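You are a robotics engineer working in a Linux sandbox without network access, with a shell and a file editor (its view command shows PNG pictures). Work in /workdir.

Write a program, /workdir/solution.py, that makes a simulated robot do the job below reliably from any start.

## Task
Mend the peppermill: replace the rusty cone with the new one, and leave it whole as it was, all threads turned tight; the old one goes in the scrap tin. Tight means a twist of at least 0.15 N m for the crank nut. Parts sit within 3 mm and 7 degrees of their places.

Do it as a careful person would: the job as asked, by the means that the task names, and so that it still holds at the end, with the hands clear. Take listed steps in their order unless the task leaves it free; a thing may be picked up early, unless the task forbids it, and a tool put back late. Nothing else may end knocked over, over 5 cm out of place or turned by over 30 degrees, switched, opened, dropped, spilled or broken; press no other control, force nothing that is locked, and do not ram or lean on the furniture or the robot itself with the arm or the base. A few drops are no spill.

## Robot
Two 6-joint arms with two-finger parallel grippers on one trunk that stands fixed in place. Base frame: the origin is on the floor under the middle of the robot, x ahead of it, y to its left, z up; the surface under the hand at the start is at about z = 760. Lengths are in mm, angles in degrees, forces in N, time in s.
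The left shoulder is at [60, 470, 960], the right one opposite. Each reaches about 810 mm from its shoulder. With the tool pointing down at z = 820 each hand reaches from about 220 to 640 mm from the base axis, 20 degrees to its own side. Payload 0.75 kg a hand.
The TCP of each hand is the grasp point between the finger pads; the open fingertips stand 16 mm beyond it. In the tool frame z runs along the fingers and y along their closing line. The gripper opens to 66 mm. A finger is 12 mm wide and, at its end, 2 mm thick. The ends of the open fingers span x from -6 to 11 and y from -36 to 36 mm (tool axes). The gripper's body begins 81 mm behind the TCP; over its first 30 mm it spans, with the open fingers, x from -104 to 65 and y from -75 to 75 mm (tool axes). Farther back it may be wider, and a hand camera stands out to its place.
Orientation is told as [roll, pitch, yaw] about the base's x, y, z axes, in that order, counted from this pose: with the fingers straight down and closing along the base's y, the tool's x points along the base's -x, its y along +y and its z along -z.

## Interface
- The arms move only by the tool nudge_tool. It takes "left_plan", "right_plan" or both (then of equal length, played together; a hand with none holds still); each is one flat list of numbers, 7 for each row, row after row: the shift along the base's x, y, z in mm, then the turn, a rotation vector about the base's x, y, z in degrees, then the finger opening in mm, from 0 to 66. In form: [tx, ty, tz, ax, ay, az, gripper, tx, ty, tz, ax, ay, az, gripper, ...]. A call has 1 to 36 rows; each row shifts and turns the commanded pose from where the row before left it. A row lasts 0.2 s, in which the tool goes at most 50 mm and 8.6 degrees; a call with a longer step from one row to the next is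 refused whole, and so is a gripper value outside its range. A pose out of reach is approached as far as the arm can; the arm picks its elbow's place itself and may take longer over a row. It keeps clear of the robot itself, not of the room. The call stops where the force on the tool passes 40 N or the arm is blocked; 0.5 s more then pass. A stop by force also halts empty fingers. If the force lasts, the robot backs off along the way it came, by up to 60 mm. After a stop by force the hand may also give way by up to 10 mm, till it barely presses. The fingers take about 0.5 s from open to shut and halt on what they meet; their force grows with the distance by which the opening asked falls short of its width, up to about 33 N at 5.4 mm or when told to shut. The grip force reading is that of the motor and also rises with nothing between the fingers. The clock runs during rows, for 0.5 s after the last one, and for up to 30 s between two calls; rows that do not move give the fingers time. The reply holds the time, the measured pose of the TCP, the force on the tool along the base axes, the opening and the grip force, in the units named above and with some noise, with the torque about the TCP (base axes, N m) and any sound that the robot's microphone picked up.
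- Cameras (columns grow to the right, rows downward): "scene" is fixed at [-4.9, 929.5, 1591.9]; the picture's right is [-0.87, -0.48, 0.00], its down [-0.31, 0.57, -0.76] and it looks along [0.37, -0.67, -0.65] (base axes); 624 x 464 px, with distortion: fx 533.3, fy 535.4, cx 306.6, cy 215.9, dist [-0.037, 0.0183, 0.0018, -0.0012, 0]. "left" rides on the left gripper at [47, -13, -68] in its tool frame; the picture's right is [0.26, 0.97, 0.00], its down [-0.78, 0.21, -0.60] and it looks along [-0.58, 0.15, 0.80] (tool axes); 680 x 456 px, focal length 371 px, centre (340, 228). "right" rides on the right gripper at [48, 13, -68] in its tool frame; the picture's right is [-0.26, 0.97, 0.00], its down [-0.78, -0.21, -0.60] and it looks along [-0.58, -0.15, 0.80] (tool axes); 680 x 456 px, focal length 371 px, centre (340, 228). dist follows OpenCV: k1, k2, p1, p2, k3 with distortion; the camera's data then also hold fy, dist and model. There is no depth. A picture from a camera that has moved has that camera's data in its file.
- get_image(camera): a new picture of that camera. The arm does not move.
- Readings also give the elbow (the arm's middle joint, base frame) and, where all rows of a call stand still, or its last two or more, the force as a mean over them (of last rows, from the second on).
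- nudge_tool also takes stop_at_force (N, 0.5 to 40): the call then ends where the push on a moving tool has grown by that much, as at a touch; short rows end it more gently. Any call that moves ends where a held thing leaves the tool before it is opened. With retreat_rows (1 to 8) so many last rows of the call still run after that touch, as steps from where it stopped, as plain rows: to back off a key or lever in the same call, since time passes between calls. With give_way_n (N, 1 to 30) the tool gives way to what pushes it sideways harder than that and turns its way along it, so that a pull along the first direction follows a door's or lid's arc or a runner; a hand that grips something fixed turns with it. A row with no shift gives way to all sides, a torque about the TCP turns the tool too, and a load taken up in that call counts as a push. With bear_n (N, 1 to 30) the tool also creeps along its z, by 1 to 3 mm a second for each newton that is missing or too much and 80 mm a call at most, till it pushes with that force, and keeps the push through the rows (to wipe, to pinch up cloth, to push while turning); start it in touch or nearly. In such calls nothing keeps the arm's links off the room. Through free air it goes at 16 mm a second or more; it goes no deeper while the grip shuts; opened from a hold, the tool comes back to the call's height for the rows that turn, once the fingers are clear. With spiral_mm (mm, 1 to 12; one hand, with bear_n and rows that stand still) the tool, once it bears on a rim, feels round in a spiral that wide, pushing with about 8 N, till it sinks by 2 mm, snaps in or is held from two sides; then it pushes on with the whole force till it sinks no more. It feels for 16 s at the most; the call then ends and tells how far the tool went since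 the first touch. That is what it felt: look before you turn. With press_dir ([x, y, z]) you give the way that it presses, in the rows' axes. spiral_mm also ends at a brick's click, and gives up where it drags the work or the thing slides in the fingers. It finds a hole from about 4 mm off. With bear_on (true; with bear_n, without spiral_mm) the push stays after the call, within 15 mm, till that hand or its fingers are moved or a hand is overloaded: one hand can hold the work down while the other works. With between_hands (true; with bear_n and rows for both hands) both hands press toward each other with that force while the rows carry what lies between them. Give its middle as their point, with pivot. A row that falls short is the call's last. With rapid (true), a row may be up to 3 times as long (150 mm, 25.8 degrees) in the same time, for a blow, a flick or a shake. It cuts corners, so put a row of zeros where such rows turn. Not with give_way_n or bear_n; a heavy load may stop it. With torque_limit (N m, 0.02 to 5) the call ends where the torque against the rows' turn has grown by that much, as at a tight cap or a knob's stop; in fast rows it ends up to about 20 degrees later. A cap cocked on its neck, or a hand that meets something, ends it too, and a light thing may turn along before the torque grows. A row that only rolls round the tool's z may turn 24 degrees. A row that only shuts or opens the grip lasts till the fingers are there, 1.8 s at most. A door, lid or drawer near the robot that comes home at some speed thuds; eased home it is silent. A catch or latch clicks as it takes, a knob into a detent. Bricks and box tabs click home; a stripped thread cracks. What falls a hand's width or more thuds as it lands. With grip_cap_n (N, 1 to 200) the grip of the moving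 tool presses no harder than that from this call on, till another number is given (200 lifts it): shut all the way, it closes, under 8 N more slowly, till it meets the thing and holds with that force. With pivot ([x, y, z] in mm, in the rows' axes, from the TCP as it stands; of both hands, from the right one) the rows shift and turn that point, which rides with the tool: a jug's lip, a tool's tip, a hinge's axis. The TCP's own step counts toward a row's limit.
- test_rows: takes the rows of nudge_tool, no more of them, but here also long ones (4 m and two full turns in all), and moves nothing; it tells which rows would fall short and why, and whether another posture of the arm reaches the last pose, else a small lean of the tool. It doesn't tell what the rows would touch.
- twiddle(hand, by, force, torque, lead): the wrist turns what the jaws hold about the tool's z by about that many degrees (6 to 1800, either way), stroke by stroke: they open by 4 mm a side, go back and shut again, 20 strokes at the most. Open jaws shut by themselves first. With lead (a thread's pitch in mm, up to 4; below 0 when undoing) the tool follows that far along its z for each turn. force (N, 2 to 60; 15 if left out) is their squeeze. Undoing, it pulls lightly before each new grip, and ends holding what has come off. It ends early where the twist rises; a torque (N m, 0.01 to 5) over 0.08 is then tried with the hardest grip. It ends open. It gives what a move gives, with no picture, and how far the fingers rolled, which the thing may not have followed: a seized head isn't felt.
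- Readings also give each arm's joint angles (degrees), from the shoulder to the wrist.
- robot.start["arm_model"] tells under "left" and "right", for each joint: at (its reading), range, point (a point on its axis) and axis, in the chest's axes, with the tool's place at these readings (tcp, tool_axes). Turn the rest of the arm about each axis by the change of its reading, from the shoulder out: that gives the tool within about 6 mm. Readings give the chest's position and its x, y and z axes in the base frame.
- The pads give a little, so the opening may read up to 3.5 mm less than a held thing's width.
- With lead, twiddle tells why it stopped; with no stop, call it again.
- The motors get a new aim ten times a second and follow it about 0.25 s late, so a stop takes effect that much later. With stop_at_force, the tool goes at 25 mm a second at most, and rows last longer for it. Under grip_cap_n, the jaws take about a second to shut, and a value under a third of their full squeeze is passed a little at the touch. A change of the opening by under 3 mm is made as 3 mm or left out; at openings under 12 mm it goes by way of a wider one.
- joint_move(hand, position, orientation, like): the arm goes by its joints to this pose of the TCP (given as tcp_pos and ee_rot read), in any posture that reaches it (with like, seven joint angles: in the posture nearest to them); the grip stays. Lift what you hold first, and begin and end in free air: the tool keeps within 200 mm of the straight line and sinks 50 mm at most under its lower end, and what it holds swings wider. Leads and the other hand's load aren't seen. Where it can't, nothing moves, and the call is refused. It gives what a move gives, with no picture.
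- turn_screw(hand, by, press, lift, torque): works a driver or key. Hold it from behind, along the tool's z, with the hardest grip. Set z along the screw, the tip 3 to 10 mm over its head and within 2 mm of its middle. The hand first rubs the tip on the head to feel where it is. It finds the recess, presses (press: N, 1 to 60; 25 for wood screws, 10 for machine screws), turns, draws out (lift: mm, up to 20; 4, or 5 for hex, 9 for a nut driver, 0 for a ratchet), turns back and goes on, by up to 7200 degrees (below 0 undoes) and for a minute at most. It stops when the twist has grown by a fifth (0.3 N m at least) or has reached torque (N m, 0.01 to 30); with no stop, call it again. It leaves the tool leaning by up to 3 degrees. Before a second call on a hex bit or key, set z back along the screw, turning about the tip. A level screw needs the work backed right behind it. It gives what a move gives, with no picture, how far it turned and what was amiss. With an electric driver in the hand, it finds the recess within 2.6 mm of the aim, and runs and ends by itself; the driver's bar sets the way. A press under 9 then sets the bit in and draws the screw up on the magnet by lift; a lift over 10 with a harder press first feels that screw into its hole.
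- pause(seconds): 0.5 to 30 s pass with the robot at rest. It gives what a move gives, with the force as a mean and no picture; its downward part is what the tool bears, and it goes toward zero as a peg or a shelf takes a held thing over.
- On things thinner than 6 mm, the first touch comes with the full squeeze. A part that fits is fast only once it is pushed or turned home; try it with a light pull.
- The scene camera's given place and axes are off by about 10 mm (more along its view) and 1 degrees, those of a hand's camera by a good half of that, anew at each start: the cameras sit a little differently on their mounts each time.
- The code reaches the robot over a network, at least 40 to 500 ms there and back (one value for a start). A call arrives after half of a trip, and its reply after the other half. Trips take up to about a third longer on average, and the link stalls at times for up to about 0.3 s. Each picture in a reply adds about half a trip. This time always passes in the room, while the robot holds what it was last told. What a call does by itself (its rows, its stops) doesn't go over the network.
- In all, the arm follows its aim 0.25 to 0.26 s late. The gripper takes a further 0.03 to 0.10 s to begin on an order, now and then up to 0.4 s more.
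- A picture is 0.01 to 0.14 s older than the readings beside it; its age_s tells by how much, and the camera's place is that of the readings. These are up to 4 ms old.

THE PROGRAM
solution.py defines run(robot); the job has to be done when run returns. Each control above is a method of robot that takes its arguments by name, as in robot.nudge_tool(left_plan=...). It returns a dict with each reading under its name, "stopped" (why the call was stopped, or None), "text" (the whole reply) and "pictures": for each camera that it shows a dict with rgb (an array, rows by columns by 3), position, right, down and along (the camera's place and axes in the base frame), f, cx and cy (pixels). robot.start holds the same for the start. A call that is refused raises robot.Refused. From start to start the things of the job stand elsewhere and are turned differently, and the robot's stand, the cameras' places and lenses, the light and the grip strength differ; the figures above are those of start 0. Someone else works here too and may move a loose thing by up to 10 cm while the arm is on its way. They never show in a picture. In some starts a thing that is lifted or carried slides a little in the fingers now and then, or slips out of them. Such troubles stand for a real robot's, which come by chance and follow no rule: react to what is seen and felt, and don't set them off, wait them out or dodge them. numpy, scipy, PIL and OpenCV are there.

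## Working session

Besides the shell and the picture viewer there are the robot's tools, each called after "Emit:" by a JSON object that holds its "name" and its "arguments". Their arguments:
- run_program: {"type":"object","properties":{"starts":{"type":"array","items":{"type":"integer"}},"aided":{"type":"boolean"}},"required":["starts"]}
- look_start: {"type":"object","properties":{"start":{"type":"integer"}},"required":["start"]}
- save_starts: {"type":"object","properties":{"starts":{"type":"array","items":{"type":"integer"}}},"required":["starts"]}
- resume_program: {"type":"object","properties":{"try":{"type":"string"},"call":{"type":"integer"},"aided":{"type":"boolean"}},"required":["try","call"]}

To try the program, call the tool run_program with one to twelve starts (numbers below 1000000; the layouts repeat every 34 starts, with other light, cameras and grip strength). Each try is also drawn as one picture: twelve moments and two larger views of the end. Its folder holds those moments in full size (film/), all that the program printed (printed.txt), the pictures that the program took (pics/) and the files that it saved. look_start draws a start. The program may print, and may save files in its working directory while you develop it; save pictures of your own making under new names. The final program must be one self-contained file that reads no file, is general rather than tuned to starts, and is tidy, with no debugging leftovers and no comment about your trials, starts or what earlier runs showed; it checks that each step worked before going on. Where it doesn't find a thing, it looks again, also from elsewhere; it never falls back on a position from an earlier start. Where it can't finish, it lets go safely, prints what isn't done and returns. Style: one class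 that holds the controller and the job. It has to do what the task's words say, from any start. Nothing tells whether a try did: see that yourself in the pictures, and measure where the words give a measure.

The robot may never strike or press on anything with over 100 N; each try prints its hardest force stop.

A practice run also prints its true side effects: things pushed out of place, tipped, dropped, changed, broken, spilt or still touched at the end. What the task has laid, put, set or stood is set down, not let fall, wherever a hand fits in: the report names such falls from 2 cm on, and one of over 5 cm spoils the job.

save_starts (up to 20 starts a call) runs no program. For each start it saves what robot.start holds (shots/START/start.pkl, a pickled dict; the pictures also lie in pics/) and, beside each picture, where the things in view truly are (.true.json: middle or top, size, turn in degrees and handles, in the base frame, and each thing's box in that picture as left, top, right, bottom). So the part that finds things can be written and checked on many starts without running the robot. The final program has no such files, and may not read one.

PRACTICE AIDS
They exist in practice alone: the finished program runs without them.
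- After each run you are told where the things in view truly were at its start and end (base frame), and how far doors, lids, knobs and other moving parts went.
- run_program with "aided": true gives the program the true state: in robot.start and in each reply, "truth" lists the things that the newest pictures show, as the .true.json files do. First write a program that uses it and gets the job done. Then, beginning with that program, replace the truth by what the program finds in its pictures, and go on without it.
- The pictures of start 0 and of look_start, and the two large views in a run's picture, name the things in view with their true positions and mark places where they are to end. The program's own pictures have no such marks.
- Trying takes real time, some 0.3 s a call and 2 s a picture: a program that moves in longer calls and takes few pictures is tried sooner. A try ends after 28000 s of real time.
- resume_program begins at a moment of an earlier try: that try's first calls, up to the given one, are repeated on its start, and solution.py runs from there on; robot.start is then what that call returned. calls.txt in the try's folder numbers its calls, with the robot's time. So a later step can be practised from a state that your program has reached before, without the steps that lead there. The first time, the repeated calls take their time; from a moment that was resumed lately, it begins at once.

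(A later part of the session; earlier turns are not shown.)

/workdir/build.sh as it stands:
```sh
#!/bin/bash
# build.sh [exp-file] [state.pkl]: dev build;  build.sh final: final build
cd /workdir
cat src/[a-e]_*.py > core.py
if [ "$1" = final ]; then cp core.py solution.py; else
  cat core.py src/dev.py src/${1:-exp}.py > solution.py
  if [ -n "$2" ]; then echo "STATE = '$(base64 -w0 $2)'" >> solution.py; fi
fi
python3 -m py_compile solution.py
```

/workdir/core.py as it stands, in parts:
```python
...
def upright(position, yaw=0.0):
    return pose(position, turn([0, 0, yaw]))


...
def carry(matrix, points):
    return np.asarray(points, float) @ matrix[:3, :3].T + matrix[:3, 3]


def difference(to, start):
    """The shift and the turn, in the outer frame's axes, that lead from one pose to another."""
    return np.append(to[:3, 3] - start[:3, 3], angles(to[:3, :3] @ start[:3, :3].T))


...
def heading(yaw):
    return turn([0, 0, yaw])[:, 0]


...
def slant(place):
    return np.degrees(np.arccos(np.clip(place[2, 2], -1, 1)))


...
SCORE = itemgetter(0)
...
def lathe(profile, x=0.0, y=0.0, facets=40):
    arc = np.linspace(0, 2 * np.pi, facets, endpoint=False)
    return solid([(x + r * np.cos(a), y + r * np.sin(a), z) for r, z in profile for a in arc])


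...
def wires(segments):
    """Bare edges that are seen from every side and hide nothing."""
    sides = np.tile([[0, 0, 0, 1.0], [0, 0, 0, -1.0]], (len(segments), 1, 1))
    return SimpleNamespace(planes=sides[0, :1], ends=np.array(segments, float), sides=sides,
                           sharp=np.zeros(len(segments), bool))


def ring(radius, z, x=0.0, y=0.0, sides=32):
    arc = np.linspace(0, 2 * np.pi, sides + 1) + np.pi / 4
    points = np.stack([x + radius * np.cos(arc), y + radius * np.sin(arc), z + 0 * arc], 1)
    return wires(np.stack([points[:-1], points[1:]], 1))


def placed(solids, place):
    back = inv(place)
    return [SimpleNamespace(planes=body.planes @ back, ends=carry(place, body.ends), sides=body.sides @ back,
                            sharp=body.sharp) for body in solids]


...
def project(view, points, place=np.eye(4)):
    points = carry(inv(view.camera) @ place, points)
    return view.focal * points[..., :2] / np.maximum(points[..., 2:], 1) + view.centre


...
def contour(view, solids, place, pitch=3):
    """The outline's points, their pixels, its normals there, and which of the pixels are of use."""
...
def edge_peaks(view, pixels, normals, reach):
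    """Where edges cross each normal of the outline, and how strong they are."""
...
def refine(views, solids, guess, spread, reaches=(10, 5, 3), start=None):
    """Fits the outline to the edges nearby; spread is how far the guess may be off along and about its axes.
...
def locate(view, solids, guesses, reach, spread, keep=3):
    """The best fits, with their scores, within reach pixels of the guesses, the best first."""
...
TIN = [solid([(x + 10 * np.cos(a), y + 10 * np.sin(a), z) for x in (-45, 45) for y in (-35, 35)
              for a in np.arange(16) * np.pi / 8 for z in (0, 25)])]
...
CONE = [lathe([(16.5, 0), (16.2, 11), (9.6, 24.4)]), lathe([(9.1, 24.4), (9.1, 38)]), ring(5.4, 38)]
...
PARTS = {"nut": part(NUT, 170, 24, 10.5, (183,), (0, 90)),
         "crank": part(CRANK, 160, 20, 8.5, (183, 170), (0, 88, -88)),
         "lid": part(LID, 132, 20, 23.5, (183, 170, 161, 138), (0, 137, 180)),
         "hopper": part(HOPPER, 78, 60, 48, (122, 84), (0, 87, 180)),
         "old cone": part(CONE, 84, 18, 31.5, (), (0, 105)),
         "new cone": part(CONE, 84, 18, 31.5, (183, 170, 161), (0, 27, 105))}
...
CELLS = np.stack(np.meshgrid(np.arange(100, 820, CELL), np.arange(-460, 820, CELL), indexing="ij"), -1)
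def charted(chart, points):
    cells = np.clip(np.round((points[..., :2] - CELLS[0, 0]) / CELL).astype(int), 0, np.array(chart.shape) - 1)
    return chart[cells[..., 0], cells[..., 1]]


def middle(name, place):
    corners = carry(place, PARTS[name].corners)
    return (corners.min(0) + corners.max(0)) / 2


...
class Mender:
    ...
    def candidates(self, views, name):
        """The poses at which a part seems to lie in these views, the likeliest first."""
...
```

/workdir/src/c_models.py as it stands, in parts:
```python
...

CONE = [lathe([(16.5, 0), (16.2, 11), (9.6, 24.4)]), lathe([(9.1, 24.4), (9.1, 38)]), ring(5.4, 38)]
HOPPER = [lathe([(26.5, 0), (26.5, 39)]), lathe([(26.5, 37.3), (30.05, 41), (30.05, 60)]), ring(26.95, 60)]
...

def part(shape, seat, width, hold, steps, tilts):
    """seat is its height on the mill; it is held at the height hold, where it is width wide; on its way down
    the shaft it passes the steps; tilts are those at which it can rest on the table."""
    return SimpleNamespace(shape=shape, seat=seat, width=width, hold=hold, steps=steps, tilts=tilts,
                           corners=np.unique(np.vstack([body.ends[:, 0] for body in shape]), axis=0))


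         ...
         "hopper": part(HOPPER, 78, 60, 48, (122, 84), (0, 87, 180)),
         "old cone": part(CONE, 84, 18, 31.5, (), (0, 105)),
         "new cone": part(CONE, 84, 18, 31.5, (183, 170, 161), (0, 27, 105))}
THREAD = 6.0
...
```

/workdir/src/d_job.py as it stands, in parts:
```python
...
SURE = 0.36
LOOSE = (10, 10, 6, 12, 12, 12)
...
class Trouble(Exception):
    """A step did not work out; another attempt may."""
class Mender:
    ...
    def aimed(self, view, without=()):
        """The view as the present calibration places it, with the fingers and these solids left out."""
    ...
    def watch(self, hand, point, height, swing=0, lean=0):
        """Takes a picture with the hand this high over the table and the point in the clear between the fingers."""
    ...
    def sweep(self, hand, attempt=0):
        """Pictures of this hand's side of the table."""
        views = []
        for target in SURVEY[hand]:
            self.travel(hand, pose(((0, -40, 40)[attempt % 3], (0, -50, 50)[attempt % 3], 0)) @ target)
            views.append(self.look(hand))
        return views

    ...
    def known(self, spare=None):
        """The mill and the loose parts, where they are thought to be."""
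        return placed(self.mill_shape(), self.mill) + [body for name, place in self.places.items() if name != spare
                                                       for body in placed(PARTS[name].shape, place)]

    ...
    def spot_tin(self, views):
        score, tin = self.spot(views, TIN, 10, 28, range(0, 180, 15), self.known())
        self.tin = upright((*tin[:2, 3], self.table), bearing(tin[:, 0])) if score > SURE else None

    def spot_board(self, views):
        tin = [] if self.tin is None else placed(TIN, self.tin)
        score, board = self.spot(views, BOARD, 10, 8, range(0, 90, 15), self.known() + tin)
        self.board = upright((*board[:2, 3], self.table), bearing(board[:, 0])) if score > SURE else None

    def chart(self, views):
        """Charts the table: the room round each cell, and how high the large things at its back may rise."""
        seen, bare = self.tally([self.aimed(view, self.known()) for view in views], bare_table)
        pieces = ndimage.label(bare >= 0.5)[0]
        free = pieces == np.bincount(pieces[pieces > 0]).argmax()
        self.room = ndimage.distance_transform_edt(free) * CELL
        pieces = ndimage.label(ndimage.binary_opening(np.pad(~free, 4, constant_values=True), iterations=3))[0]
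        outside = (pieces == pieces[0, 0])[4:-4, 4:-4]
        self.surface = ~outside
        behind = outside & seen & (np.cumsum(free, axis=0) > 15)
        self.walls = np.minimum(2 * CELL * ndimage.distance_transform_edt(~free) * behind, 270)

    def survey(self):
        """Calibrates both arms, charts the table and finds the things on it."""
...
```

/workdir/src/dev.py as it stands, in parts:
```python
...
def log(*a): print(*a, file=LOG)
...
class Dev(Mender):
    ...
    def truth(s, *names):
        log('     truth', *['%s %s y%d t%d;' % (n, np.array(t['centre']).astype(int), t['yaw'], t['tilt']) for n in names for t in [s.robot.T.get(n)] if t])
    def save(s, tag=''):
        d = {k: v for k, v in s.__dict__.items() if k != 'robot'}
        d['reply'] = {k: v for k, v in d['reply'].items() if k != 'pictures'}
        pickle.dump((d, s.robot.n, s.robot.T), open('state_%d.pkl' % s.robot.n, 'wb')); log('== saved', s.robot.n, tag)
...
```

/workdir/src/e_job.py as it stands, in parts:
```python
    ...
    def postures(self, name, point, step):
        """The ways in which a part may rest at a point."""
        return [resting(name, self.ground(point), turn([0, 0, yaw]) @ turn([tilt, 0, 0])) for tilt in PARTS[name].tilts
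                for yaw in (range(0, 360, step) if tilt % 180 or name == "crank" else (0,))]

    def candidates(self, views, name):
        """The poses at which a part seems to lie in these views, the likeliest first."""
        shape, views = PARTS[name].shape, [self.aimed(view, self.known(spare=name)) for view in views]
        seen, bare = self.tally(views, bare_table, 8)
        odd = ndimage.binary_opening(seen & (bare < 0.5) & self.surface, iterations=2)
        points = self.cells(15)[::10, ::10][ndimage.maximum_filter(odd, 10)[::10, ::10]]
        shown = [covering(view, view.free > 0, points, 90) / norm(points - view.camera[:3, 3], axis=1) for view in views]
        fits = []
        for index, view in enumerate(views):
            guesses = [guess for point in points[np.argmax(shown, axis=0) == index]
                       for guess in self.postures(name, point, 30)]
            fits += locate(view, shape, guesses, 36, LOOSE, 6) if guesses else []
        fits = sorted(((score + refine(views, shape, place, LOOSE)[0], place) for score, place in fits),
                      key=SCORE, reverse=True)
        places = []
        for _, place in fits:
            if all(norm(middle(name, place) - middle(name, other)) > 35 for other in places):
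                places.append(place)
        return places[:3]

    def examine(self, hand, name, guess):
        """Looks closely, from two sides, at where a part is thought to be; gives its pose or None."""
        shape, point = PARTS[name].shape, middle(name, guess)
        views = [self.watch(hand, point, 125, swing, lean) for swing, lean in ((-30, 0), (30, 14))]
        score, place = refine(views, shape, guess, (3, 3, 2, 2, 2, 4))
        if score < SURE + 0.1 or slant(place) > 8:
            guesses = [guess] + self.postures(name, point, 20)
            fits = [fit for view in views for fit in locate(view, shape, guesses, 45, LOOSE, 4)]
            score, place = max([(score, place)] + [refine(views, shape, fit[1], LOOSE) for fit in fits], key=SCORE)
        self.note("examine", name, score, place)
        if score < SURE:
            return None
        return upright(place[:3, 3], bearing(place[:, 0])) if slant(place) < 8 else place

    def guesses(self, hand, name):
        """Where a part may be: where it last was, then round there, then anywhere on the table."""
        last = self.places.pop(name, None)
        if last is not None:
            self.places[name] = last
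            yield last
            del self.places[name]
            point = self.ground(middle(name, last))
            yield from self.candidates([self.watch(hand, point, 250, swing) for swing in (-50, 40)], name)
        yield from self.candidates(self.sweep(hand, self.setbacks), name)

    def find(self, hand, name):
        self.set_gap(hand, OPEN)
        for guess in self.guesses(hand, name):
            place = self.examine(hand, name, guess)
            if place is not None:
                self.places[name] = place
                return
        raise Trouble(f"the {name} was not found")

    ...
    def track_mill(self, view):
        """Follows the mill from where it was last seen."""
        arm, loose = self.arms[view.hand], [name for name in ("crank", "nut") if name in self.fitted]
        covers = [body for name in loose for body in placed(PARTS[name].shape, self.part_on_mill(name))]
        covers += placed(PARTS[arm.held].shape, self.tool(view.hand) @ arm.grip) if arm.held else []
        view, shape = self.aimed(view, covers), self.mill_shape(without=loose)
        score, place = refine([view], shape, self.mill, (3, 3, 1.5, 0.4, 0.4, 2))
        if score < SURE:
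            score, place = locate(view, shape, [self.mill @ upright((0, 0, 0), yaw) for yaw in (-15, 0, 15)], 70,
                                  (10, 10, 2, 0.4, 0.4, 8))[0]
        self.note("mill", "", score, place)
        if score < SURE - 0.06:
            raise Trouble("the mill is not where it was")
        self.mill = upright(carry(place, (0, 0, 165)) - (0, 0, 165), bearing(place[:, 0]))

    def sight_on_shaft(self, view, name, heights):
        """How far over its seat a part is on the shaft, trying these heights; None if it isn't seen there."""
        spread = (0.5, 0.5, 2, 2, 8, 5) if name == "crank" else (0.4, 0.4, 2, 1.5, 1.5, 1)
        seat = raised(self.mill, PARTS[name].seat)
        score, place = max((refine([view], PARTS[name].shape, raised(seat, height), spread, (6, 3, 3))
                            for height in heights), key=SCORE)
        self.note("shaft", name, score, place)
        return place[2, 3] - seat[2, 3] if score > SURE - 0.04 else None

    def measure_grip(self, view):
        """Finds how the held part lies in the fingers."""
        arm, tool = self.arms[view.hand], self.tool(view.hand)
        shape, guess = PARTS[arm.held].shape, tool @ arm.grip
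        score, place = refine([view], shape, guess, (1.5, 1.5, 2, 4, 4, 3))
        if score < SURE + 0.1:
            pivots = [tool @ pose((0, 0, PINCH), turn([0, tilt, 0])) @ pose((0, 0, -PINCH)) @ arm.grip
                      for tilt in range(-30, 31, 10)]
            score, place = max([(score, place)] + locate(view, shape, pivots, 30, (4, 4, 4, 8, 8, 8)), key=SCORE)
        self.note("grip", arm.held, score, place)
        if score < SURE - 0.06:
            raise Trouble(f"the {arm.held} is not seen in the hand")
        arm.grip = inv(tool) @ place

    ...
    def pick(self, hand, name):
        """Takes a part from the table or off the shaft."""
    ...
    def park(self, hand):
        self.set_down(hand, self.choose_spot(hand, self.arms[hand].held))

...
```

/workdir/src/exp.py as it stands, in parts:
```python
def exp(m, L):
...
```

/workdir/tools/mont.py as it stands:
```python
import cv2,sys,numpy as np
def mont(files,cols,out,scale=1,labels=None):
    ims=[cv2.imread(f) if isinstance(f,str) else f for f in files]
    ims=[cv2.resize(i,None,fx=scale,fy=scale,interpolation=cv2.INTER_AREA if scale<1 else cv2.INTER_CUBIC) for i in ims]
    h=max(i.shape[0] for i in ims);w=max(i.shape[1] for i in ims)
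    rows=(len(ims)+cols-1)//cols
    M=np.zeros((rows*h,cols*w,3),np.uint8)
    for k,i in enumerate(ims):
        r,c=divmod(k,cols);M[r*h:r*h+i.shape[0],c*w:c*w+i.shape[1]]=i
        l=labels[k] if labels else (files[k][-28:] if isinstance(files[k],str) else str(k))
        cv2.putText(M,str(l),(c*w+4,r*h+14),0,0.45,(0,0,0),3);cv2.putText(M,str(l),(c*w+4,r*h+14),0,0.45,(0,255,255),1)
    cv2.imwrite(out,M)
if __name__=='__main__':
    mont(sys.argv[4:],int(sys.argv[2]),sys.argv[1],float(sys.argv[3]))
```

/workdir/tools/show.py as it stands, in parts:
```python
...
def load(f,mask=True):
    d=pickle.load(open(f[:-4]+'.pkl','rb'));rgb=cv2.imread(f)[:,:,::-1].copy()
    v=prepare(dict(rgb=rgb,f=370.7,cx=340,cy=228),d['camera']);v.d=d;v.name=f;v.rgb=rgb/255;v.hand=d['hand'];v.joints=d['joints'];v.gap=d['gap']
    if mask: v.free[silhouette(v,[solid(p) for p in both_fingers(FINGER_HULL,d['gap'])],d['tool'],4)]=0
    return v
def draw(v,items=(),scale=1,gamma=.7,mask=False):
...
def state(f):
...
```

View /workdir/v/a.png

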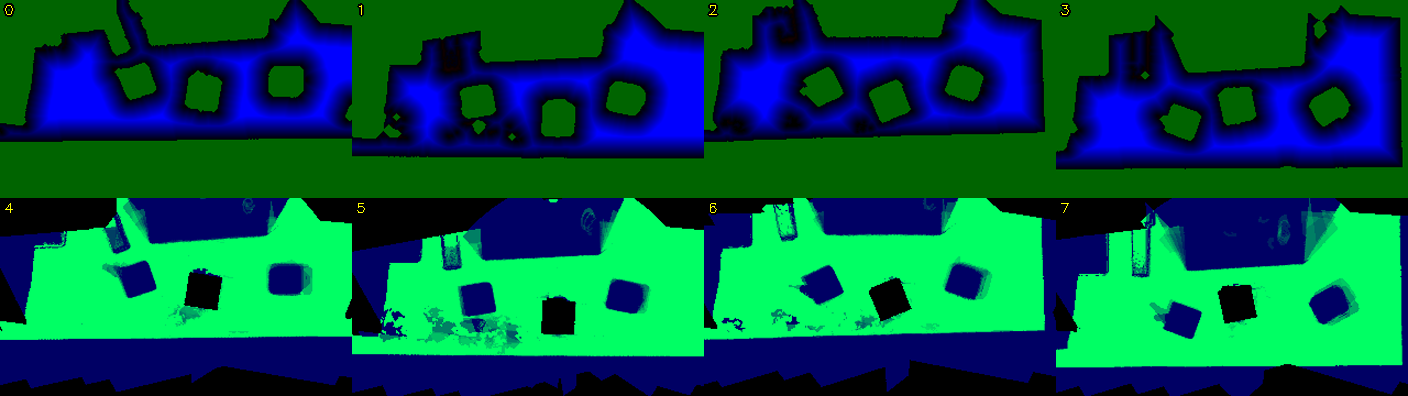

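```bash
cd /workdir; python3 - <<'E'
s=open('src/d_job.py').read()
s=s.replace("outside = (pieces == pieces[0, 0])[4:-4, 4:-4]","outside = (pieces == pieces[4, 4])[4:-4, 4:-4]")
open('src/d_job.py','w').write(s)
E
./build.sh; cat > /tmp/y.py <<'E'
import sys,time; sys.path.insert(0,'/workdir/tools')
from show import *
ims=[];im2=[]
for s in (2,5,11,14):
    d=f'runs/015_start{s}/';m=state(glob.glob(d+'state*')[0]);V=[load(f) for f in sorted(glob.glob(d+'v*.png'))[:17]];m.places={}
    m.chart(V);ims.append(np.dstack([np.minimum(m.room*3,255),m.surface*100,m.walls*.9])[::-1,::-1].astype(np.uint8))
    t=time.time();c=m.candidates(V[:9],'new cone');print(s,'%.0fs'%(time.time()-t),[(middle('new cone', p), int(slant(p))) for p in c],m.T['new cone']['centre'])
    v=m.aimed(V[1]);im2.append(draw(v,[(CONE,p) for p in c])[100:300,180:540])
mont(ims+im2,4,'v/a.png',1.1)
E
rm -f v/a.png; python3 /tmp/y.py
```

```text
2 5s [(array([533.75, 358.08, 796.64]), 2), (array([ 760.18, -109.78,  798.28]), 113), (array([ 494.42, -248.9 ,  770.83]), 30)] [538.0, 358.0, 789.0]
5 6s [(array([783.03, 228.95, 727.54]), 109), (array([816.53, 175.65, 797.8 ]), 109), (array([ 394.  , -134.72,  775.86]), 102)] [366.0, 365.0, 774.0]
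11 5s [(array([714.98, -33.57, 787.29]), 103), (array([472.49, 435.36, 789.24]), 25), (array([783.43,  -5.62, 791.76]), 110)] [466.0, 423.0, 784.0]
14 3s [(array([377.64, 402.76, 783.83]), 3), (array([674.36, -58.23, 775.93]), 113), (array([ 413.42, -285.05,  819.55]), 24)] [378.0, 397.0, 789.0]
```

View /workdir/v/a.png

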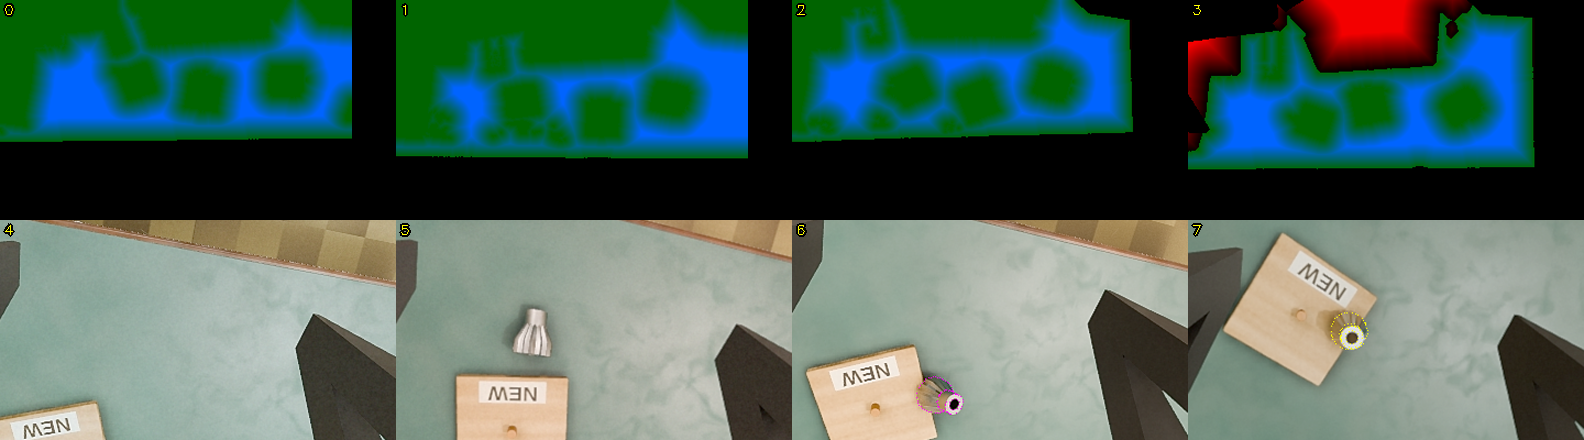

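```bash
cd /workdir; python3 - <<'E'
s=open('src/d_job.py').read()
s=s.replace("np.pad(~free, 4, constant_values=True)","np.pad(~free, 8, constant_values=True)").replace("outside = (pieces == pieces[4, 4])[4:-4, 4:-4]","outside = (pieces == pieces[4, 4])[8:-8, 8:-8]")
open('src/d_job.py','w').write(s)
s=open('src/e_job.py').read()
s=s.replace("""        shape, views = PARTS[name].shape, [self.aimed(view, self.known(spare=name)) for view in views]
""","""        tin = [] if self.tin is None or name == "old cone" else placed(TIN, self.tin)
        shape, views = PARTS[name].shape, [self.aimed(view, self.known(spare=name) + tin) for view in views]
""")
s=s.replace("""        odd = ndimage.binary_opening(seen & (bare < 0.5) & self.surface, iterations=2)
""","""        near = norm(CELLS - self.arms[views[0].hand].points[1, :2], axis=2) < 680
        odd = ndimage.binary_opening(seen & near & (bare < 0.5) & self.surface, iterations=2)
""")
s=s.replace("""            if all(norm(middle(name, place) - middle(name, other)) > 35 for other in places):""","""            point = middle(name, place)
            if charted(self.surface, point) and all(norm(point - middle(name, other)) > 35 for other in places):""")
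open('src/e_job.py','w').write(s)
E
./build.sh; cat > /tmp/y.py <<'E'
import sys,time; sys.path.insert(0,'/workdir/tools')
from show import *
ims=[];im2=[]
for d,s in [('015',s) for s in (2,5,11,14)]+[('012',s) for s in (0,4,6,9,25)]:
    o=d=='012';d=f'runs/{d}_start{s}/';m=state(glob.glob(d+'state*')[0]);g=sorted(glob.glob(d+'v*.png'));V=[load(f) for f in (g[:4]+g[5:10] if o else g[:17])];m.places={}
    if o:
        m.fitted=dict.fromkeys(m.fitted,0);m.arms['left'].doubt=1;m.spot_tin(V);m.spot_board(V)
    m.chart(V);ims.append(np.dstack([np.minimum(m.room*3,255),m.surface*100,m.walls*.9])[::-1,::-1].astype(np.uint8))
    t=time.time();c=m.candidates(V[:9],'new cone');print(s,'%.0fs'%(time.time()-t),[(middle('new cone', p).round(), int(slant(p))) for p in c],m.T['new cone']['centre'],m.T['new cone']['tilt'])
    if o:
        W=[m.aimed(load(f)) for f in g[10:12] if load(f).hand=='left'];ps=[c[0]]+m.postures('new cone',middle('new cone',c[0]),20)
        for v in W:
            r=locate(v,CONE,ps,45,LOOSE,4);print('    ',[('%.2f'%a,int(slant(b))) for a,b in r]);x,y=project(v,middle('new cone',r[0][1])).astype(int)
            im2.append(np.pad(draw(v,[(CONE,r[0][1])],2),((140,140),(140,140),(0,0)))[2*y:2*y+280,2*x:2*x+280])
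mont(im2,5,'v/a.png',1)
E
rm -f v/a.png; python3 /tmp/y.py
```

```text
2 2s [(array([534., 358., 797.]), 2), (array([560., 284., 756.]), 42), (array([484., 317., 769.]), 24)] [538.0, 358.0, 789.0] 0
5 3s [(array([356., 363., 771.]), 101), (array([395., 293., 801.]), 116), (array([407., 363., 775.]), 25)] [366.0, 365.0, 774.0] 105
11 3s [(array([472., 435., 789.]), 25), (array([481., 336., 775.]), 94), (array([410., 776., 801.]), 103)] [466.0, 423.0, 784.0] 27
14 2s [(array([378., 403., 784.]), 3), (array([326., 333., 771.]), 26), (array([347., 361., 799.]), 107)] [378.0, 397.0, 789.0] 0
0 2s [(array([421., 365., 794.]), 1), (array([440., 367., 763.]), 17), (array([427., 276., 780.]), 103)] [420.0, 365.0, 789.0] 0
     [('0.38', 24), ('0.35', 1), ('0.34', 27), ('0.33', 1)]
     [('0.36', 0), ('0.35', 0), ('0.31', 23), ('0.29', 23)]
4 3s [(array([613., 325., 783.]), 112), (array([458., 222., 790.]), 105), (array([461., 263., 780.]), 22)] [419.0, 223.0, 774.0] 104
     [('0.00', 112), ('0.00', 0), ('0.00', 26), ('0.00', 26)]
6 3s [(array([357., 271., 773.]), 100), (array([309., 260., 769.]), 101), (array([352., 238., 794.]), 101)] [305.0, 269.0, 774.0] 105
     [('0.33', 108), ('0.26', 28), ('0.17', 34), ('0.16', 91)]
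     [('0.29', 114), ('0.16', 112), ('0.16', 107), ('0.12', 100)]
9 4s [(array([412., 312., 782.]), 106), (array([411., 381., 771.]), 21), (array([434., 280., 779.]), 38)] [405.0, 375.0, 785.0] 29
     [('0.38', 106), ('0.37', 106), ('0.24', 16), ('0.18', 106)]
     [('0.48', 109), ('0.42', 115), ('0.35', 109), ('0.22', 118)]
25 1s [(array([348., 370., 779.]), 12)] [346.0, 362.0, 789.0] 0
     [('0.41', 99), ('0.37', 23), ('0.34', 13), ('0.32', 13)]
     [('0.33', 1), ('0.29', 8), ('0.27', 24), ('0.24', 102)]
```

View /workdir/v/a.png

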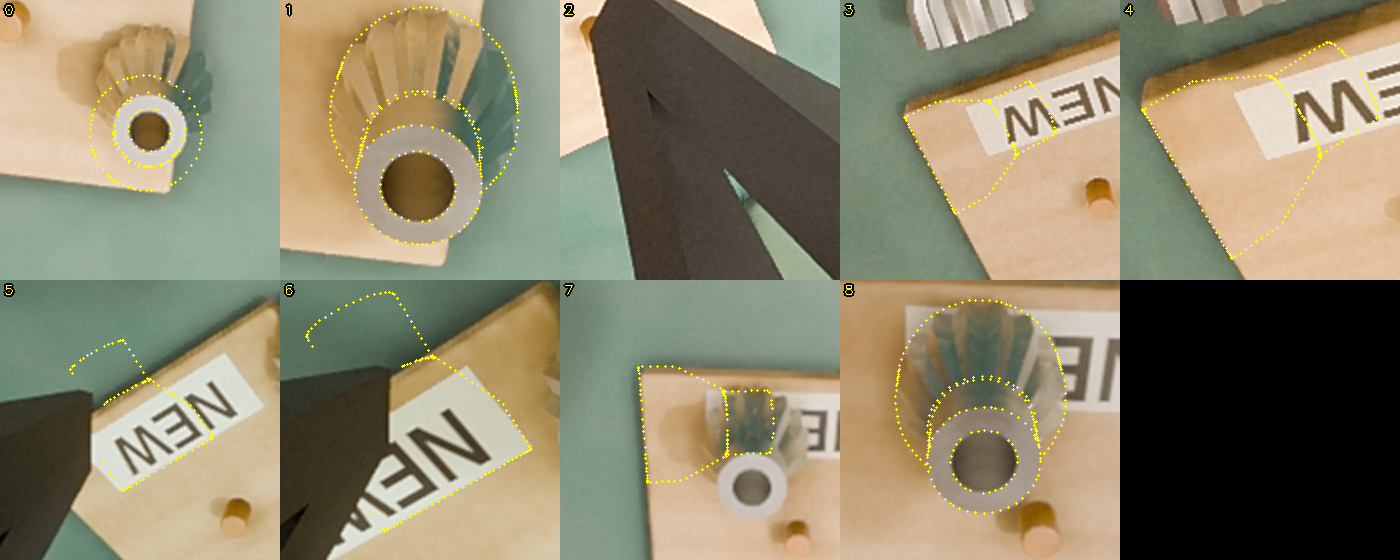

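```bash
cd /workdir; cat > /tmp/y.py <<'E'
import sys,time; sys.path.insert(0,'/workdir/tools')
from show import *
ims=[]
for s in (0,6,9,5,11):
    d=f'runs/012_start{s}/';m=state(glob.glob(d+'state*')[0]);g=sorted(glob.glob(d+'v*.png'));v=m.aimed(load([f for f in g if load(f).hand=='left'][-1]))
    c=np.array(m.T['new cone']['centre'])+np.append(m.mill[:2,3]-m.T['brass hopper']['centre'][:2],0);x,y=project(v,c).astype(int);print(s,v.name)
    ims.append(cv2.resize(np.pad(cv2.imread(v.name),((80,80),(80,80),(0,0)))[y:y+160,x:x+160],None,fx=2.6,fy=2.6,interpolation=cv2.INTER_CUBIC))
f=sorted(glob.glob('runs/011_start1/v*.png'))[-1];print(f);v=load(f);x,y=project(v,carry(v.d['mill'],(0,0,100))).astype(int)
ims.append(cv2.resize(np.pad(cv2.imread(v.name),((80,80),(80,80),(0,0)))[y:y+160,x:x+160],None,fx=2.6,fy=2.6,interpolation=cv2.INTER_CUBIC))
mont(ims,3,'v/a.png',1)
E
rm -f v/a.png; python3 /tmp/y.py
```

```text
0 runs/012_start0/v029.png
6 runs/012_start6/v029.png
9 runs/012_start9/v029.png
5 runs/012_start5/v029.png
11 runs/012_start11/v029.png
runs/011_start1/v209.png
```

View /workdir/v/a.png

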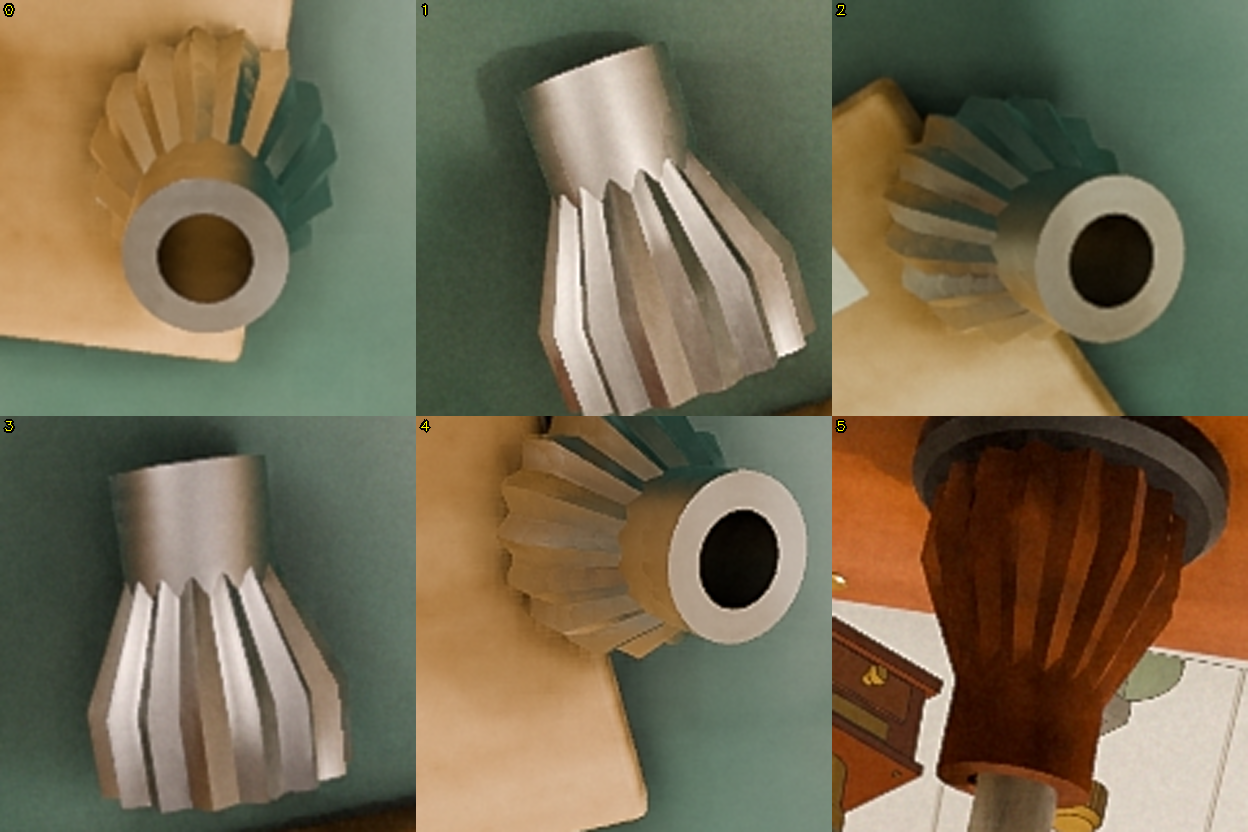

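```bash
cd /workdir; cat > /tmp/y.py <<'E'
import sys,time; sys.path.insert(0,'/workdir/tools')
from show import *
import core
def ribs(n,prof,tw=0): return wires([[(*r*heading(a+tw*z)[:2],z) for r,z in pr] for a in np.arange(n)*360/n for pr in zip(prof,prof[1:])])
v=int(sys.argv[1])
S=CONE+[ribs(16,[(16.4,1),(16.1,11),(9.9,23.5)])]+([ring(5.4,38),ring(9.1,38)] if v else [])
PARTS['new cone'].shape=S
im2=[]
for d,s in [('015',s) for s in (2,5,11,14)]+[('012',s) for s in (0,4,6,9,25)]:
    o=d=='012';d=f'runs/{d}_start{s}/';m=state(glob.glob(d+'state*')[0]);g=sorted(glob.glob(d+'v*.png'));V=[load(f) for f in (g[:4]+g[5:10] if o else g[:17])];m.places={}
    if o:
        m.fitted=dict.fromkeys(m.fitted,0);m.arms['left'].doubt=1;m.spot_tin(V);m.spot_board(V)
    m.chart(V);tc=np.array(m.T['new cone']['centre'])+np.append(m.mill[:2,3]-m.T['brass hopper']['centre'][:2],0)
    t=time.time();c=m.candidates(V[:9],'new cone');A=[m.aimed(x) for x in V[:9]];print(s,'%.0fs'%(time.time()-t),[(int(norm(middle('new cone', p)-tc)), int(slant(p)),'%.2f'%refine(A,S,p,LOOSE)[0]) for p in c],m.T['new cone']['tilt'],end='')
    if o:
        W=[m.aimed(load(f)) for f in g[10:12] if load(f).hand=='left'];ps=m.postures('new cone',tc,20)
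        for w in W:
            r=locate(w,S,ps,45,LOOSE,4);print(' |',*['%.2f/%d/%d'%(a,slant(b),norm(middle('new cone', b)-tc)) for a,b in r],end='')
    print()
E
export OMP_NUM_THREADS=1 OPENBLAS_NUM_THREADS=1; python3 /tmp/y.py 0 > /tmp/o1 & python3 /tmp/y.py 1; wait; cat /tmp/o1
```

```text
2 5s [(4, 1, '0.30'), (100, 110, '0.20'), (77, 102, '0.18')] 0
5 4s [(5, 101, '0.16'), (82, 123, '0.12'), (255, 123, '0.15')] 105
11 3s [(10, 25, '0.14'), (349, 109, '0.10'), (98, 41, '0.16')] 27
14 3s [(19, 1, '0.14'), (55, 47, '0.09'), (82, 118, '0.09')] 0
0 3s [(1, 6, '0.21'), (85, 124, '0.11'), (77, 102, '0.15')] 0 | 0.39/1/7 0.26/25/9 0.26/25/9 0.24/24/9 | 0.38/1/4 0.32/1/3 0.20/23/11 0.19/23/11
4 5s [(8, 105, '0.39'), (229, 113, '0.18'), (115, 47, '0.19')] 104 | 0.49/109/9 0.48/105/7 0.22/48/19 0.13/102/28
6 4s [(112, 48, '0.22'), (9, 100, '0.23'), (51, 99, '0.11')] 105 | 0.45/103/5 0.45/103/6 0.40/105/6 0.16/93/25 | 0.40/101/3 0.32/114/7 0.16/99/18 0.12/96/16
9 5s [(107, 121, '0.17'), (11, 27, '0.15'), (68, 94, '0.19')] 29 | 0.38/28/8 0.37/28/8 0.36/28/7 0.23/22/10 | 0.38/28/6 0.37/28/6 0.36/29/6 0.18/109/9
25 2s [(16, 96, '0.16')] 0 | 0.35/2/6 0.34/104/20 0.24/16/9 0.13/107/18 | 0.36/1/3 0.33/101/6 0.17/98/16 0.13/108/21
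2 4s [(4, 1, '0.28'), (77, 102, '0.16'), (40, 3, '0.10')] 0
5 4s [(5, 101, '0.17'), (56, 96, '0.16'), (86, 108, '0.08')] 105
11 3s [(14, 25, '0.13'), (77, 107, '0.13'), (346, 103, '0.06')] 27
14 3s [(1, 1, '0.19'), (36, 114, '0.10'), (66, 110, '0.09')] 0
0 3s [(3, 2, '0.19'), (89, 107, '0.17'), (99, 96, '0.09')] 0 | 0.33/1/6 0.23/9/11 0.22/12/15 0.17/112/10 | 0.32/1/5 0.17/94/10 0.16/8/9 0.14/114/6
4 4s [(6, 107, '0.36'), (59, 105, '0.18'), (223, 113, '0.14')] 104 | 0.49/105/7 0.46/99/5 0.18/30/20 0.16/102/28
6 4s [(9, 101, '0.24'), (66, 111, '0.12'), (51, 101, '0.13')] 105 | 0.41/106/8 0.41/105/7 0.19/27/20 0.17/92/26 | 0.44/107/7 0.44/107/7 0.16/100/18 0.14/94/15
9 5s [(65, 106, '0.16'), (106, 119, '0.14'), (121, 113, '0.11')] 29 | 0.34/28/7 0.34/28/7 0.32/28/7 0.20/103/30 | 0.34/28/6 0.34/28/6 0.16/109/9 0.16/96/20
25 1s [(15, 96, '0.16')] 0 | 0.29/2/6 0.21/32/8 0.19/116/15 0.16/107/21 | 0.32/1/3 0.21/9/8 0.17/109/14 0.16/106/10
```

```bash
cd /workdir; cat > /tmp/y.py <<'E'
import sys,time; sys.path.insert(0,'/workdir/tools')
from show import *
def ribs(n,prof,tw=0): return wires([[(*r*heading(a+tw*z)[:2],z) for r,z in pr] for a in np.arange(n)*360/n for pr in zip(prof,prof[1:])])
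D=[]
for s in (0,6,9,5,11,25):
    d=f'runs/012_start{s}/';m=state(glob.glob(d+'state*')[0]);g=sorted(glob.glob(d+'v*.png'));W=[m.aimed(load(f)) for f in g[10:12] if load(f).hand=='left']
    tc=np.array(m.T['new cone']['centre'])+np.append(m.mill[:2,3]-m.T['brass hopper']['centre'][:2],0);m.board=None;m.table+=5*(m.T['new cone']['tilt']<5)
    S=CONE+[ribs(16,[(16.4,1),(16.1,11),(9.9,23.5)]),ring(5.4,38),ring(9.1,38)]
    p=max((refine(W,S,f[1],LOOSE) for w in W for f in locate(w,S,m.postures('new cone',tc,20),45,LOOSE,4)),key=SCORE);print(s,'%.2f'%p[0],'%.0f'%slant(p[1]),m.T['new cone']['tilt'],'plain',*['%.2f'%q[0]+str(difference(q[1],p[1])) for q in [refine(W,CONE,p[1],LOOSE)]]);D.append((W,p[1]))
body=[lathe([(15,0),(15,11),(9,24)])]
for n in (12,14,15,16,18):
  for tw in (-.3,0,.3):
    R=body+[ribs(n,[(17,1),(16.6,11),(10,23.5)],tw)];row=[]
    for W,p in D:
        best=0
        for y in np.arange(0,360/n,2):
            v=W[-1];pts,px,nr,us=contour(v,R,p@upright((0,0,0),y));o,st=edge_peaks(v,px[us],nr[us],2);best=max(best,(st*np.exp(-o**2/1.5)).sum(1).mean())
        row.append(best)
    print(n,tw,np.array(row),'%.3f'%np.mean(row))
E
python3 /tmp/y.py
```

```text
0 0.36 1 0 plain 0.34[ 0.16 -0.11 -0.78 -0.13  0.24  1.67]
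6 0.40 107 105 plain 0.33[ 1.82 -0.09 -5.2   0.6   4.37  1.86]
9 0.35 29 29 plain 0.29[ 0.23  0.02 -0.57 -0.15  0.44  0.7 ]
5 0.38 104 105 plain 0.40[ 0.06  0.05 -0.38 -0.3   0.69 -0.06]
11 0.38 25 27 plain 0.36[ 0.12 -0.2  -0.86 -0.29 -0.15 -0.74]
25 0.29 2 0 plain 0.26[-0.22 -0.4  -0.03 -0.66  0.35 -0.56]
12 -0.3 [0.08 0.27 0.09 0.25 0.12 0.08] 0.150
12 0 [0.1  0.28 0.12 0.27 0.14 0.09] 0.166
12 0.3 [0.09 0.27 0.1  0.26 0.13 0.09] 0.155
14 -0.3 [0.09 0.28 0.09 0.25 0.13 0.09] 0.153
14 0 [0.09 0.28 0.09 0.28 0.12 0.09] 0.159
14 0.3 [0.09 0.25 0.09 0.26 0.13 0.08] 0.151
15 -0.3 [0.1  0.25 0.1  0.31 0.14 0.09] 0.166
15 0 [0.1  0.27 0.11 0.31 0.13 0.09] 0.170
15 0.3 [0.1  0.27 0.11 0.28 0.14 0.08] 0.161
16 -0.3 [0.14 0.32 0.15 0.28 0.19 0.12] 0.199
16 0 [0.17 0.35 0.2  0.3  0.24 0.15] 0.236
16 0.3 [0.12 0.32 0.17 0.25 0.18 0.13] 0.193
18 -0.3 [0.09 0.28 0.11 0.29 0.15 0.09] 0.169
18 0 [0.1  0.28 0.12 0.32 0.13 0.09] 0.174
18 0.3 [0.1  0.27 0.12 0.28 0.14 0.1 ] 0.167
```

```bash
cd /workdir; python3 - <<'E'
c=open('src/c_models.py').read()
c=c.replace("CONE = [lathe([(16.5, 0), (16.2, 11), (9.6, 24.4)]), lathe([(9.1, 24.4), (9.1, 38)]), ring(5.4, 38)]",
'''CONE = [lathe([(16.4, 0), (16.1, 11), (9.6, 24.4)]), lathe([(9.1, 24.4), (9.1, 38)]), ring(5.4, 38), ring(5.4, 38),
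        ring(9.1, 38), wires([[r * heading(yaw) + (0, 0, z) for r, z in rib] for yaw in np.arange(16) * 22.5
                              for rib in (((16.9, 1), (16.5, 11)), ((16.5, 11), (10, 23.5)))])]''')
c=c.replace("def part(shape, seat, width, hold, steps, tilts):","def part(shape, seat, width, hold, steps, tilts, sure=0.3):")
c=c.replace('''tilts are those at which it can rest on the table."""''','''tilts are those at which it can rest on the table; a fit that scores sure is
    believed."""''')
c=c.replace("tilts=tilts,\n","tilts=tilts, sure=sure,\n")
c=c.replace("(), (0, 105))","(), (0, 105), 0.2)").replace("(0, 27, 105))","(0, 27, 105), 0.2)")
open('src/c_models.py','w').write(c)
s=open('src/e_job.py').read()
s=s.replace("if score < SURE + 0.1 or slant(place) > 8:","if score < PARTS[name].sure + 0.14 or slant(place) > 8:")
s=s.replace("""        if score < SURE:
            return None
        return upright""","""        if score < PARTS[name].sure + 0.03:
            return None
        return upright""")
i=s.index("    def guesses(self");j=s.index("    def find(self")
s=s[:i]+'''    def guesses(self, hand, name):
        """Where a part may be: where it last was, then round there or round the board, then anywhere on the table."""
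        if name in self.places:
            yield self.places[name]
        near = self.places.pop(name, self.board if name == "new cone" else None)
        if near is not None:
            yield from self.candidates([self.watch(hand, near[:3, 3], 210, swing) for swing in (-45, 35)], name)
        yield from self.candidates(self.sweep(hand, self.setbacks), name)

'''+s[j:]
s=s.replace("return place[2, 3] - seat[2, 3] if score > SURE - 0.04 else None","return place[2, 3] - seat[2, 3] if score > PARTS[name].sure else None")
s=s.replace("""        if score < SURE + 0.1:
            pivots""","""        if score < PARTS[arm.held].sure + 0.14:
            pivots""")
s=s.replace("""        if score < SURE - 0.06:
            raise Trouble(f"the {arm.held} is not""","""        if score < PARTS[arm.held].sure:
            raise Trouble(f"the {arm.held} is not""")
s=s.replace("""            if score < SURE - 0.06:
                raise Trouble(f"the {name} is not where""","""            if score < part.sure:
                raise Trouble(f"the {name} is not where""")
open('src/e_job.py','w').write(s)
E
cat > src/exp.py <<'E'
def exp(m, L):
    m.survey()
    m.truth('brass hopper', 'new cone'); log('mill', m.mill[:3, 3])
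    m.find(L, 'new cone'); m.save('found')
    if slant(m.places['new cone']) > 8:
        m.pick(L, 'new cone'); m.park(L); m.find(L, 'new cone'); m.truth('new cone'); m.save('stood')
E
./build.sh && echo built
```

```text
built
```

Emit:
{"name": "run_program", "arguments": {"starts": [4,5,11], "aided": true}}

```text
start 4: the program ran to its end; ended at 175 s after 84 calls; force stops 0; side effects: none; picture: runs/016_start4/film.png
truly, at the start (base frame, mm): peppermill middle [454.0, 97.0, 851.0], turned -77.0 degrees; new cone middle [419.0, 223.0, 774.0], turned 125.0 degrees; brass hopper middle [460.0, 98.0, 868.0], turned -77.0 degrees; hopper lid middle [460.0, 98.0, 906.0], turned -77.0 degrees; mill crank middle [467.0, 66.0, 938.0], turned -77.0 degrees; crank nut middle [460.0, 98.0, 940.0], turned -77.0 degrees; scrap top [533.0, -218.0, 764.0], turned -87.0 degrees; spares board middle [501.0, 281.0, 771.0], turned -76.0 degrees; scrap tin middle [533.0, -218.0, 772.0], turned -87.0 degrees
truly, at the end (base frame, mm): peppermill middle [454.0, 97.0, 851.0], turned -77.0 degrees; new cone middle [382.0, 284.0, 779.0], turned 58.0 degrees; brass hopper middle [460.0, 98.0, 868.0], turned -77.0 degrees; hopper lid middle [460.0, 98.0, 906.0], turned -77.0 degrees; mill crank middle [467.0, 66.0, 938.0], turned -77.0 degrees; crank nut middle [460.0, 98.0, 940.0], turned -77.0 degrees; scrap top [533.0, -218.0, 764.0], turned -87.0 degrees; spares board middle [501.0, 281.0, 771.0], turned -76.0 degrees; scrap tin middle [533.0, -218.0, 772.0], turned -87.0 degrees
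truly, parts that move: nutcracker lever turns from 0 (shut) to 100 (open) degrees: 100 at the start, 100 to 100 on the way, 100 at the end

start 5: the program ran to its end; ended at 122 s after 53 calls; force stops 0; side effects: none; picture: runs/016_start5/film.png
truly, at the start (base frame, mm): peppermill middle [389.0, 73.0, 851.0], turned -91.0 degrees; new cone middle [366.0, 365.0, 774.0], turned -82.0 degrees; brass hopper middle [395.0, 73.0, 868.0], turned -91.0 degrees; hopper lid middle [395.0, 73.0, 906.0], turned -91.0 degrees; mill crank middle [395.0, 39.0, 938.0], turned -91.0 degrees; crank nut middle [395.0, 73.0, 940.0], turned -91.0 degrees; scrap top [465.0, -162.0, 764.0], turned -102.0 degrees; scrap tin middle [465.0, -162.0, 772.0], turned -102.0 degrees; spares board middle [458.0, 363.0, 771.0], turned -80.0 degrees
truly, at the end (base frame, mm): peppermill middle [389.0, 73.0, 851.0], turned -91.0 degrees; new cone middle [366.0, 365.0, 774.0], turned -82.0 degrees; brass hopper middle [395.0, 73.0, 868.0], turned -91.0 degrees; hopper lid middle [395.0, 73.0, 906.0], turned -91.0 degrees; mill crank middle [395.0, 39.0, 938.0], turned -91.0 degrees; crank nut middle [395.0, 73.0, 940.0], turned -91.0 degrees; scrap top [465.0, -162.0, 764.0], turned -102.0 degrees; spares board middle [458.0, 363.0, 771.0], turned -80.0 degrees; scrap tin middle [465.0, -162.0, 772.0], turned -102.0 degrees
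EXC

start 11: the program ran to its end; ended at 161 s after 57 calls; force stops 0; side effects: none; picture: runs/016_start11/film.png
truly, at the start (base frame, mm): peppermill middle [424.0, 123.0, 851.0], turned -70.0 degrees; new cone middle [466.0, 423.0, 784.0], turned -118.0 degrees; brass hopper middle [430.0, 126.0, 868.0], turned -70.0 degrees; hopper lid middle [430.0, 126.0, 906.0], turned -70.0 degrees; mill crank middle [442.0, 94.0, 938.0], turned -70.0 degrees; crank nut middle [430.0, 126.0, 940.0], turned -70.0 degrees; scrap top [484.0, -143.0, 764.0], turned -109.0 degrees; spares board middle [490.0, 364.0, 771.0], turned -67.0 degrees; scrap tin middle [484.0, -143.0, 772.0], turned -109.0 degrees
truly, at the end (base frame, mm): peppermill middle [424.0, 123.0, 851.0], turned -70.0 degrees; new cone middle [538.0, 470.0, 779.0], turned -88.0 degrees; brass hopper middle [430.0, 126.0, 868.0], turned -70.0 degrees; hopper lid middle [430.0, 126.0, 906.0], turned -70.0 degrees; mill crank middle [442.0, 94.0, 938.0], turned -70.0 degrees; crank nut middle [430.0, 126.0, 940.0], turned -70.0 degrees; scrap top [484.0, -143.0, 764.0], turned -109.0 degrees; spares board middle [490.0, 364.0, 771.0], turned -67.0 degrees; scrap tin middle [484.0, -143.0, 772.0], turned -109.0 degrees; peppermill leaflet middle [767.0, 141.0, 893.0], turned -92.0 degrees
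EXC
```

```bash
cd /workdir; for d in $(ls -d runs/* | tail -3); do echo "== $d"; cat $d/log.txt | cut -c1-200; done
```

```text
== runs/016_start11
     truth brass hopper [430 126 868] y-70 t0; new cone [466 423 784] y-118 t27;
mill [447.  141.5 759.8]
#48 examine new cone 0.12 [495.2 427.7 792.1] yaw 133 tilt 128
#52 examine new cone 0.24 [471.9 351.  770.4] yaw -158 tilt 102
== saved 52 found
#57 examine new cone 0.24 [471.8 349.9 765.8] yaw -155 tilt 102
Traceback (most recent call last):
  File "solution.py", line 1343, in run
    try: exp(m, 'left')
         ~~~^^^^^^^^^^^
  File "solution.py", line 1352, in exp
    m.pick(L, 'new cone'); m.park(L); m.find(L, 'new cone'); m.truth('new cone'); m.save('stood')
    ~~~~~~^^^^^^^^^^^^^^^
  File "solution.py", line 1115, in pick
    raise Trouble(f"the hand cannot get at the {name}")
<run_path>.Trouble: the hand cannot get at the new cone

== runs/016_start4
     truth brass hopper [460  98 868] y-77 t0; new cone [419 223 774] y125 t104;
mill [452.4  87.7 757.2]
#48 examine new cone 0.36 [430.8 219.2 776.1] yaw -69 tilt 103
== saved 48 found
#53 examine new cone 0.37 [430.9 219.1 776. ] yaw -69 tilt 103
#56 hover new cone 0.38 [429.7 219.3 776.2] yaw -68 tilt 103
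#68 closed new cone 0.00 err [-0.3  0.2 -1.   0.3  0.3  0.1] F [-0.8, 1.6, 0.4] gap 18.4
#70 grip new cone 0.47 [-1.  -0.1 -0.2  1.6  0.6  0.8]
#72 grip new cone 0.48 [-0.  -0.1  0.2 -0.3  0.2  0.3]
#76 down new cone 1.55 err [-0.9 -0.4  1.6 -0.1  0.1  0.1] F [-8.7, 4.1, 8.2] gap 18.4
#84 examine new cone 0.29 [377.9 275.1 759.1] yaw -88 tilt 2
     truth new cone [382 284 779] y58 t0;
== saved 84 stood
== runs/016_start5
     truth brass hopper [395  73 868] y-91 t0; new cone [366 365 774] y-82 t105;
mill [382.6  67.5 757.8]
#48 examine new cone 0.33 [372.5 361.7 774.9] yaw -84 tilt 100
== saved 48 found
#53 examine new cone 0.33 [372.9 361.8 775. ] yaw -84 tilt 101
Traceback (most recent call last):
  File "solution.py", line 1343, in run
    try: exp(m, 'left')
         ~~~^^^^^^^^^^^
  File "solution.py", line 1352, in exp
    m.pick(L, 'new cone'); m.park(L); m.find(L, 'new cone'); m.truth('new cone'); m.save('stood')
    ~~~~~~^^^^^^^^^^^^^^^
  File "solution.py", line 1115, in pick
    raise Trouble(f"the hand cannot get at the {name}")
<run_path>.Trouble: the hand cannot get at the new cone
```

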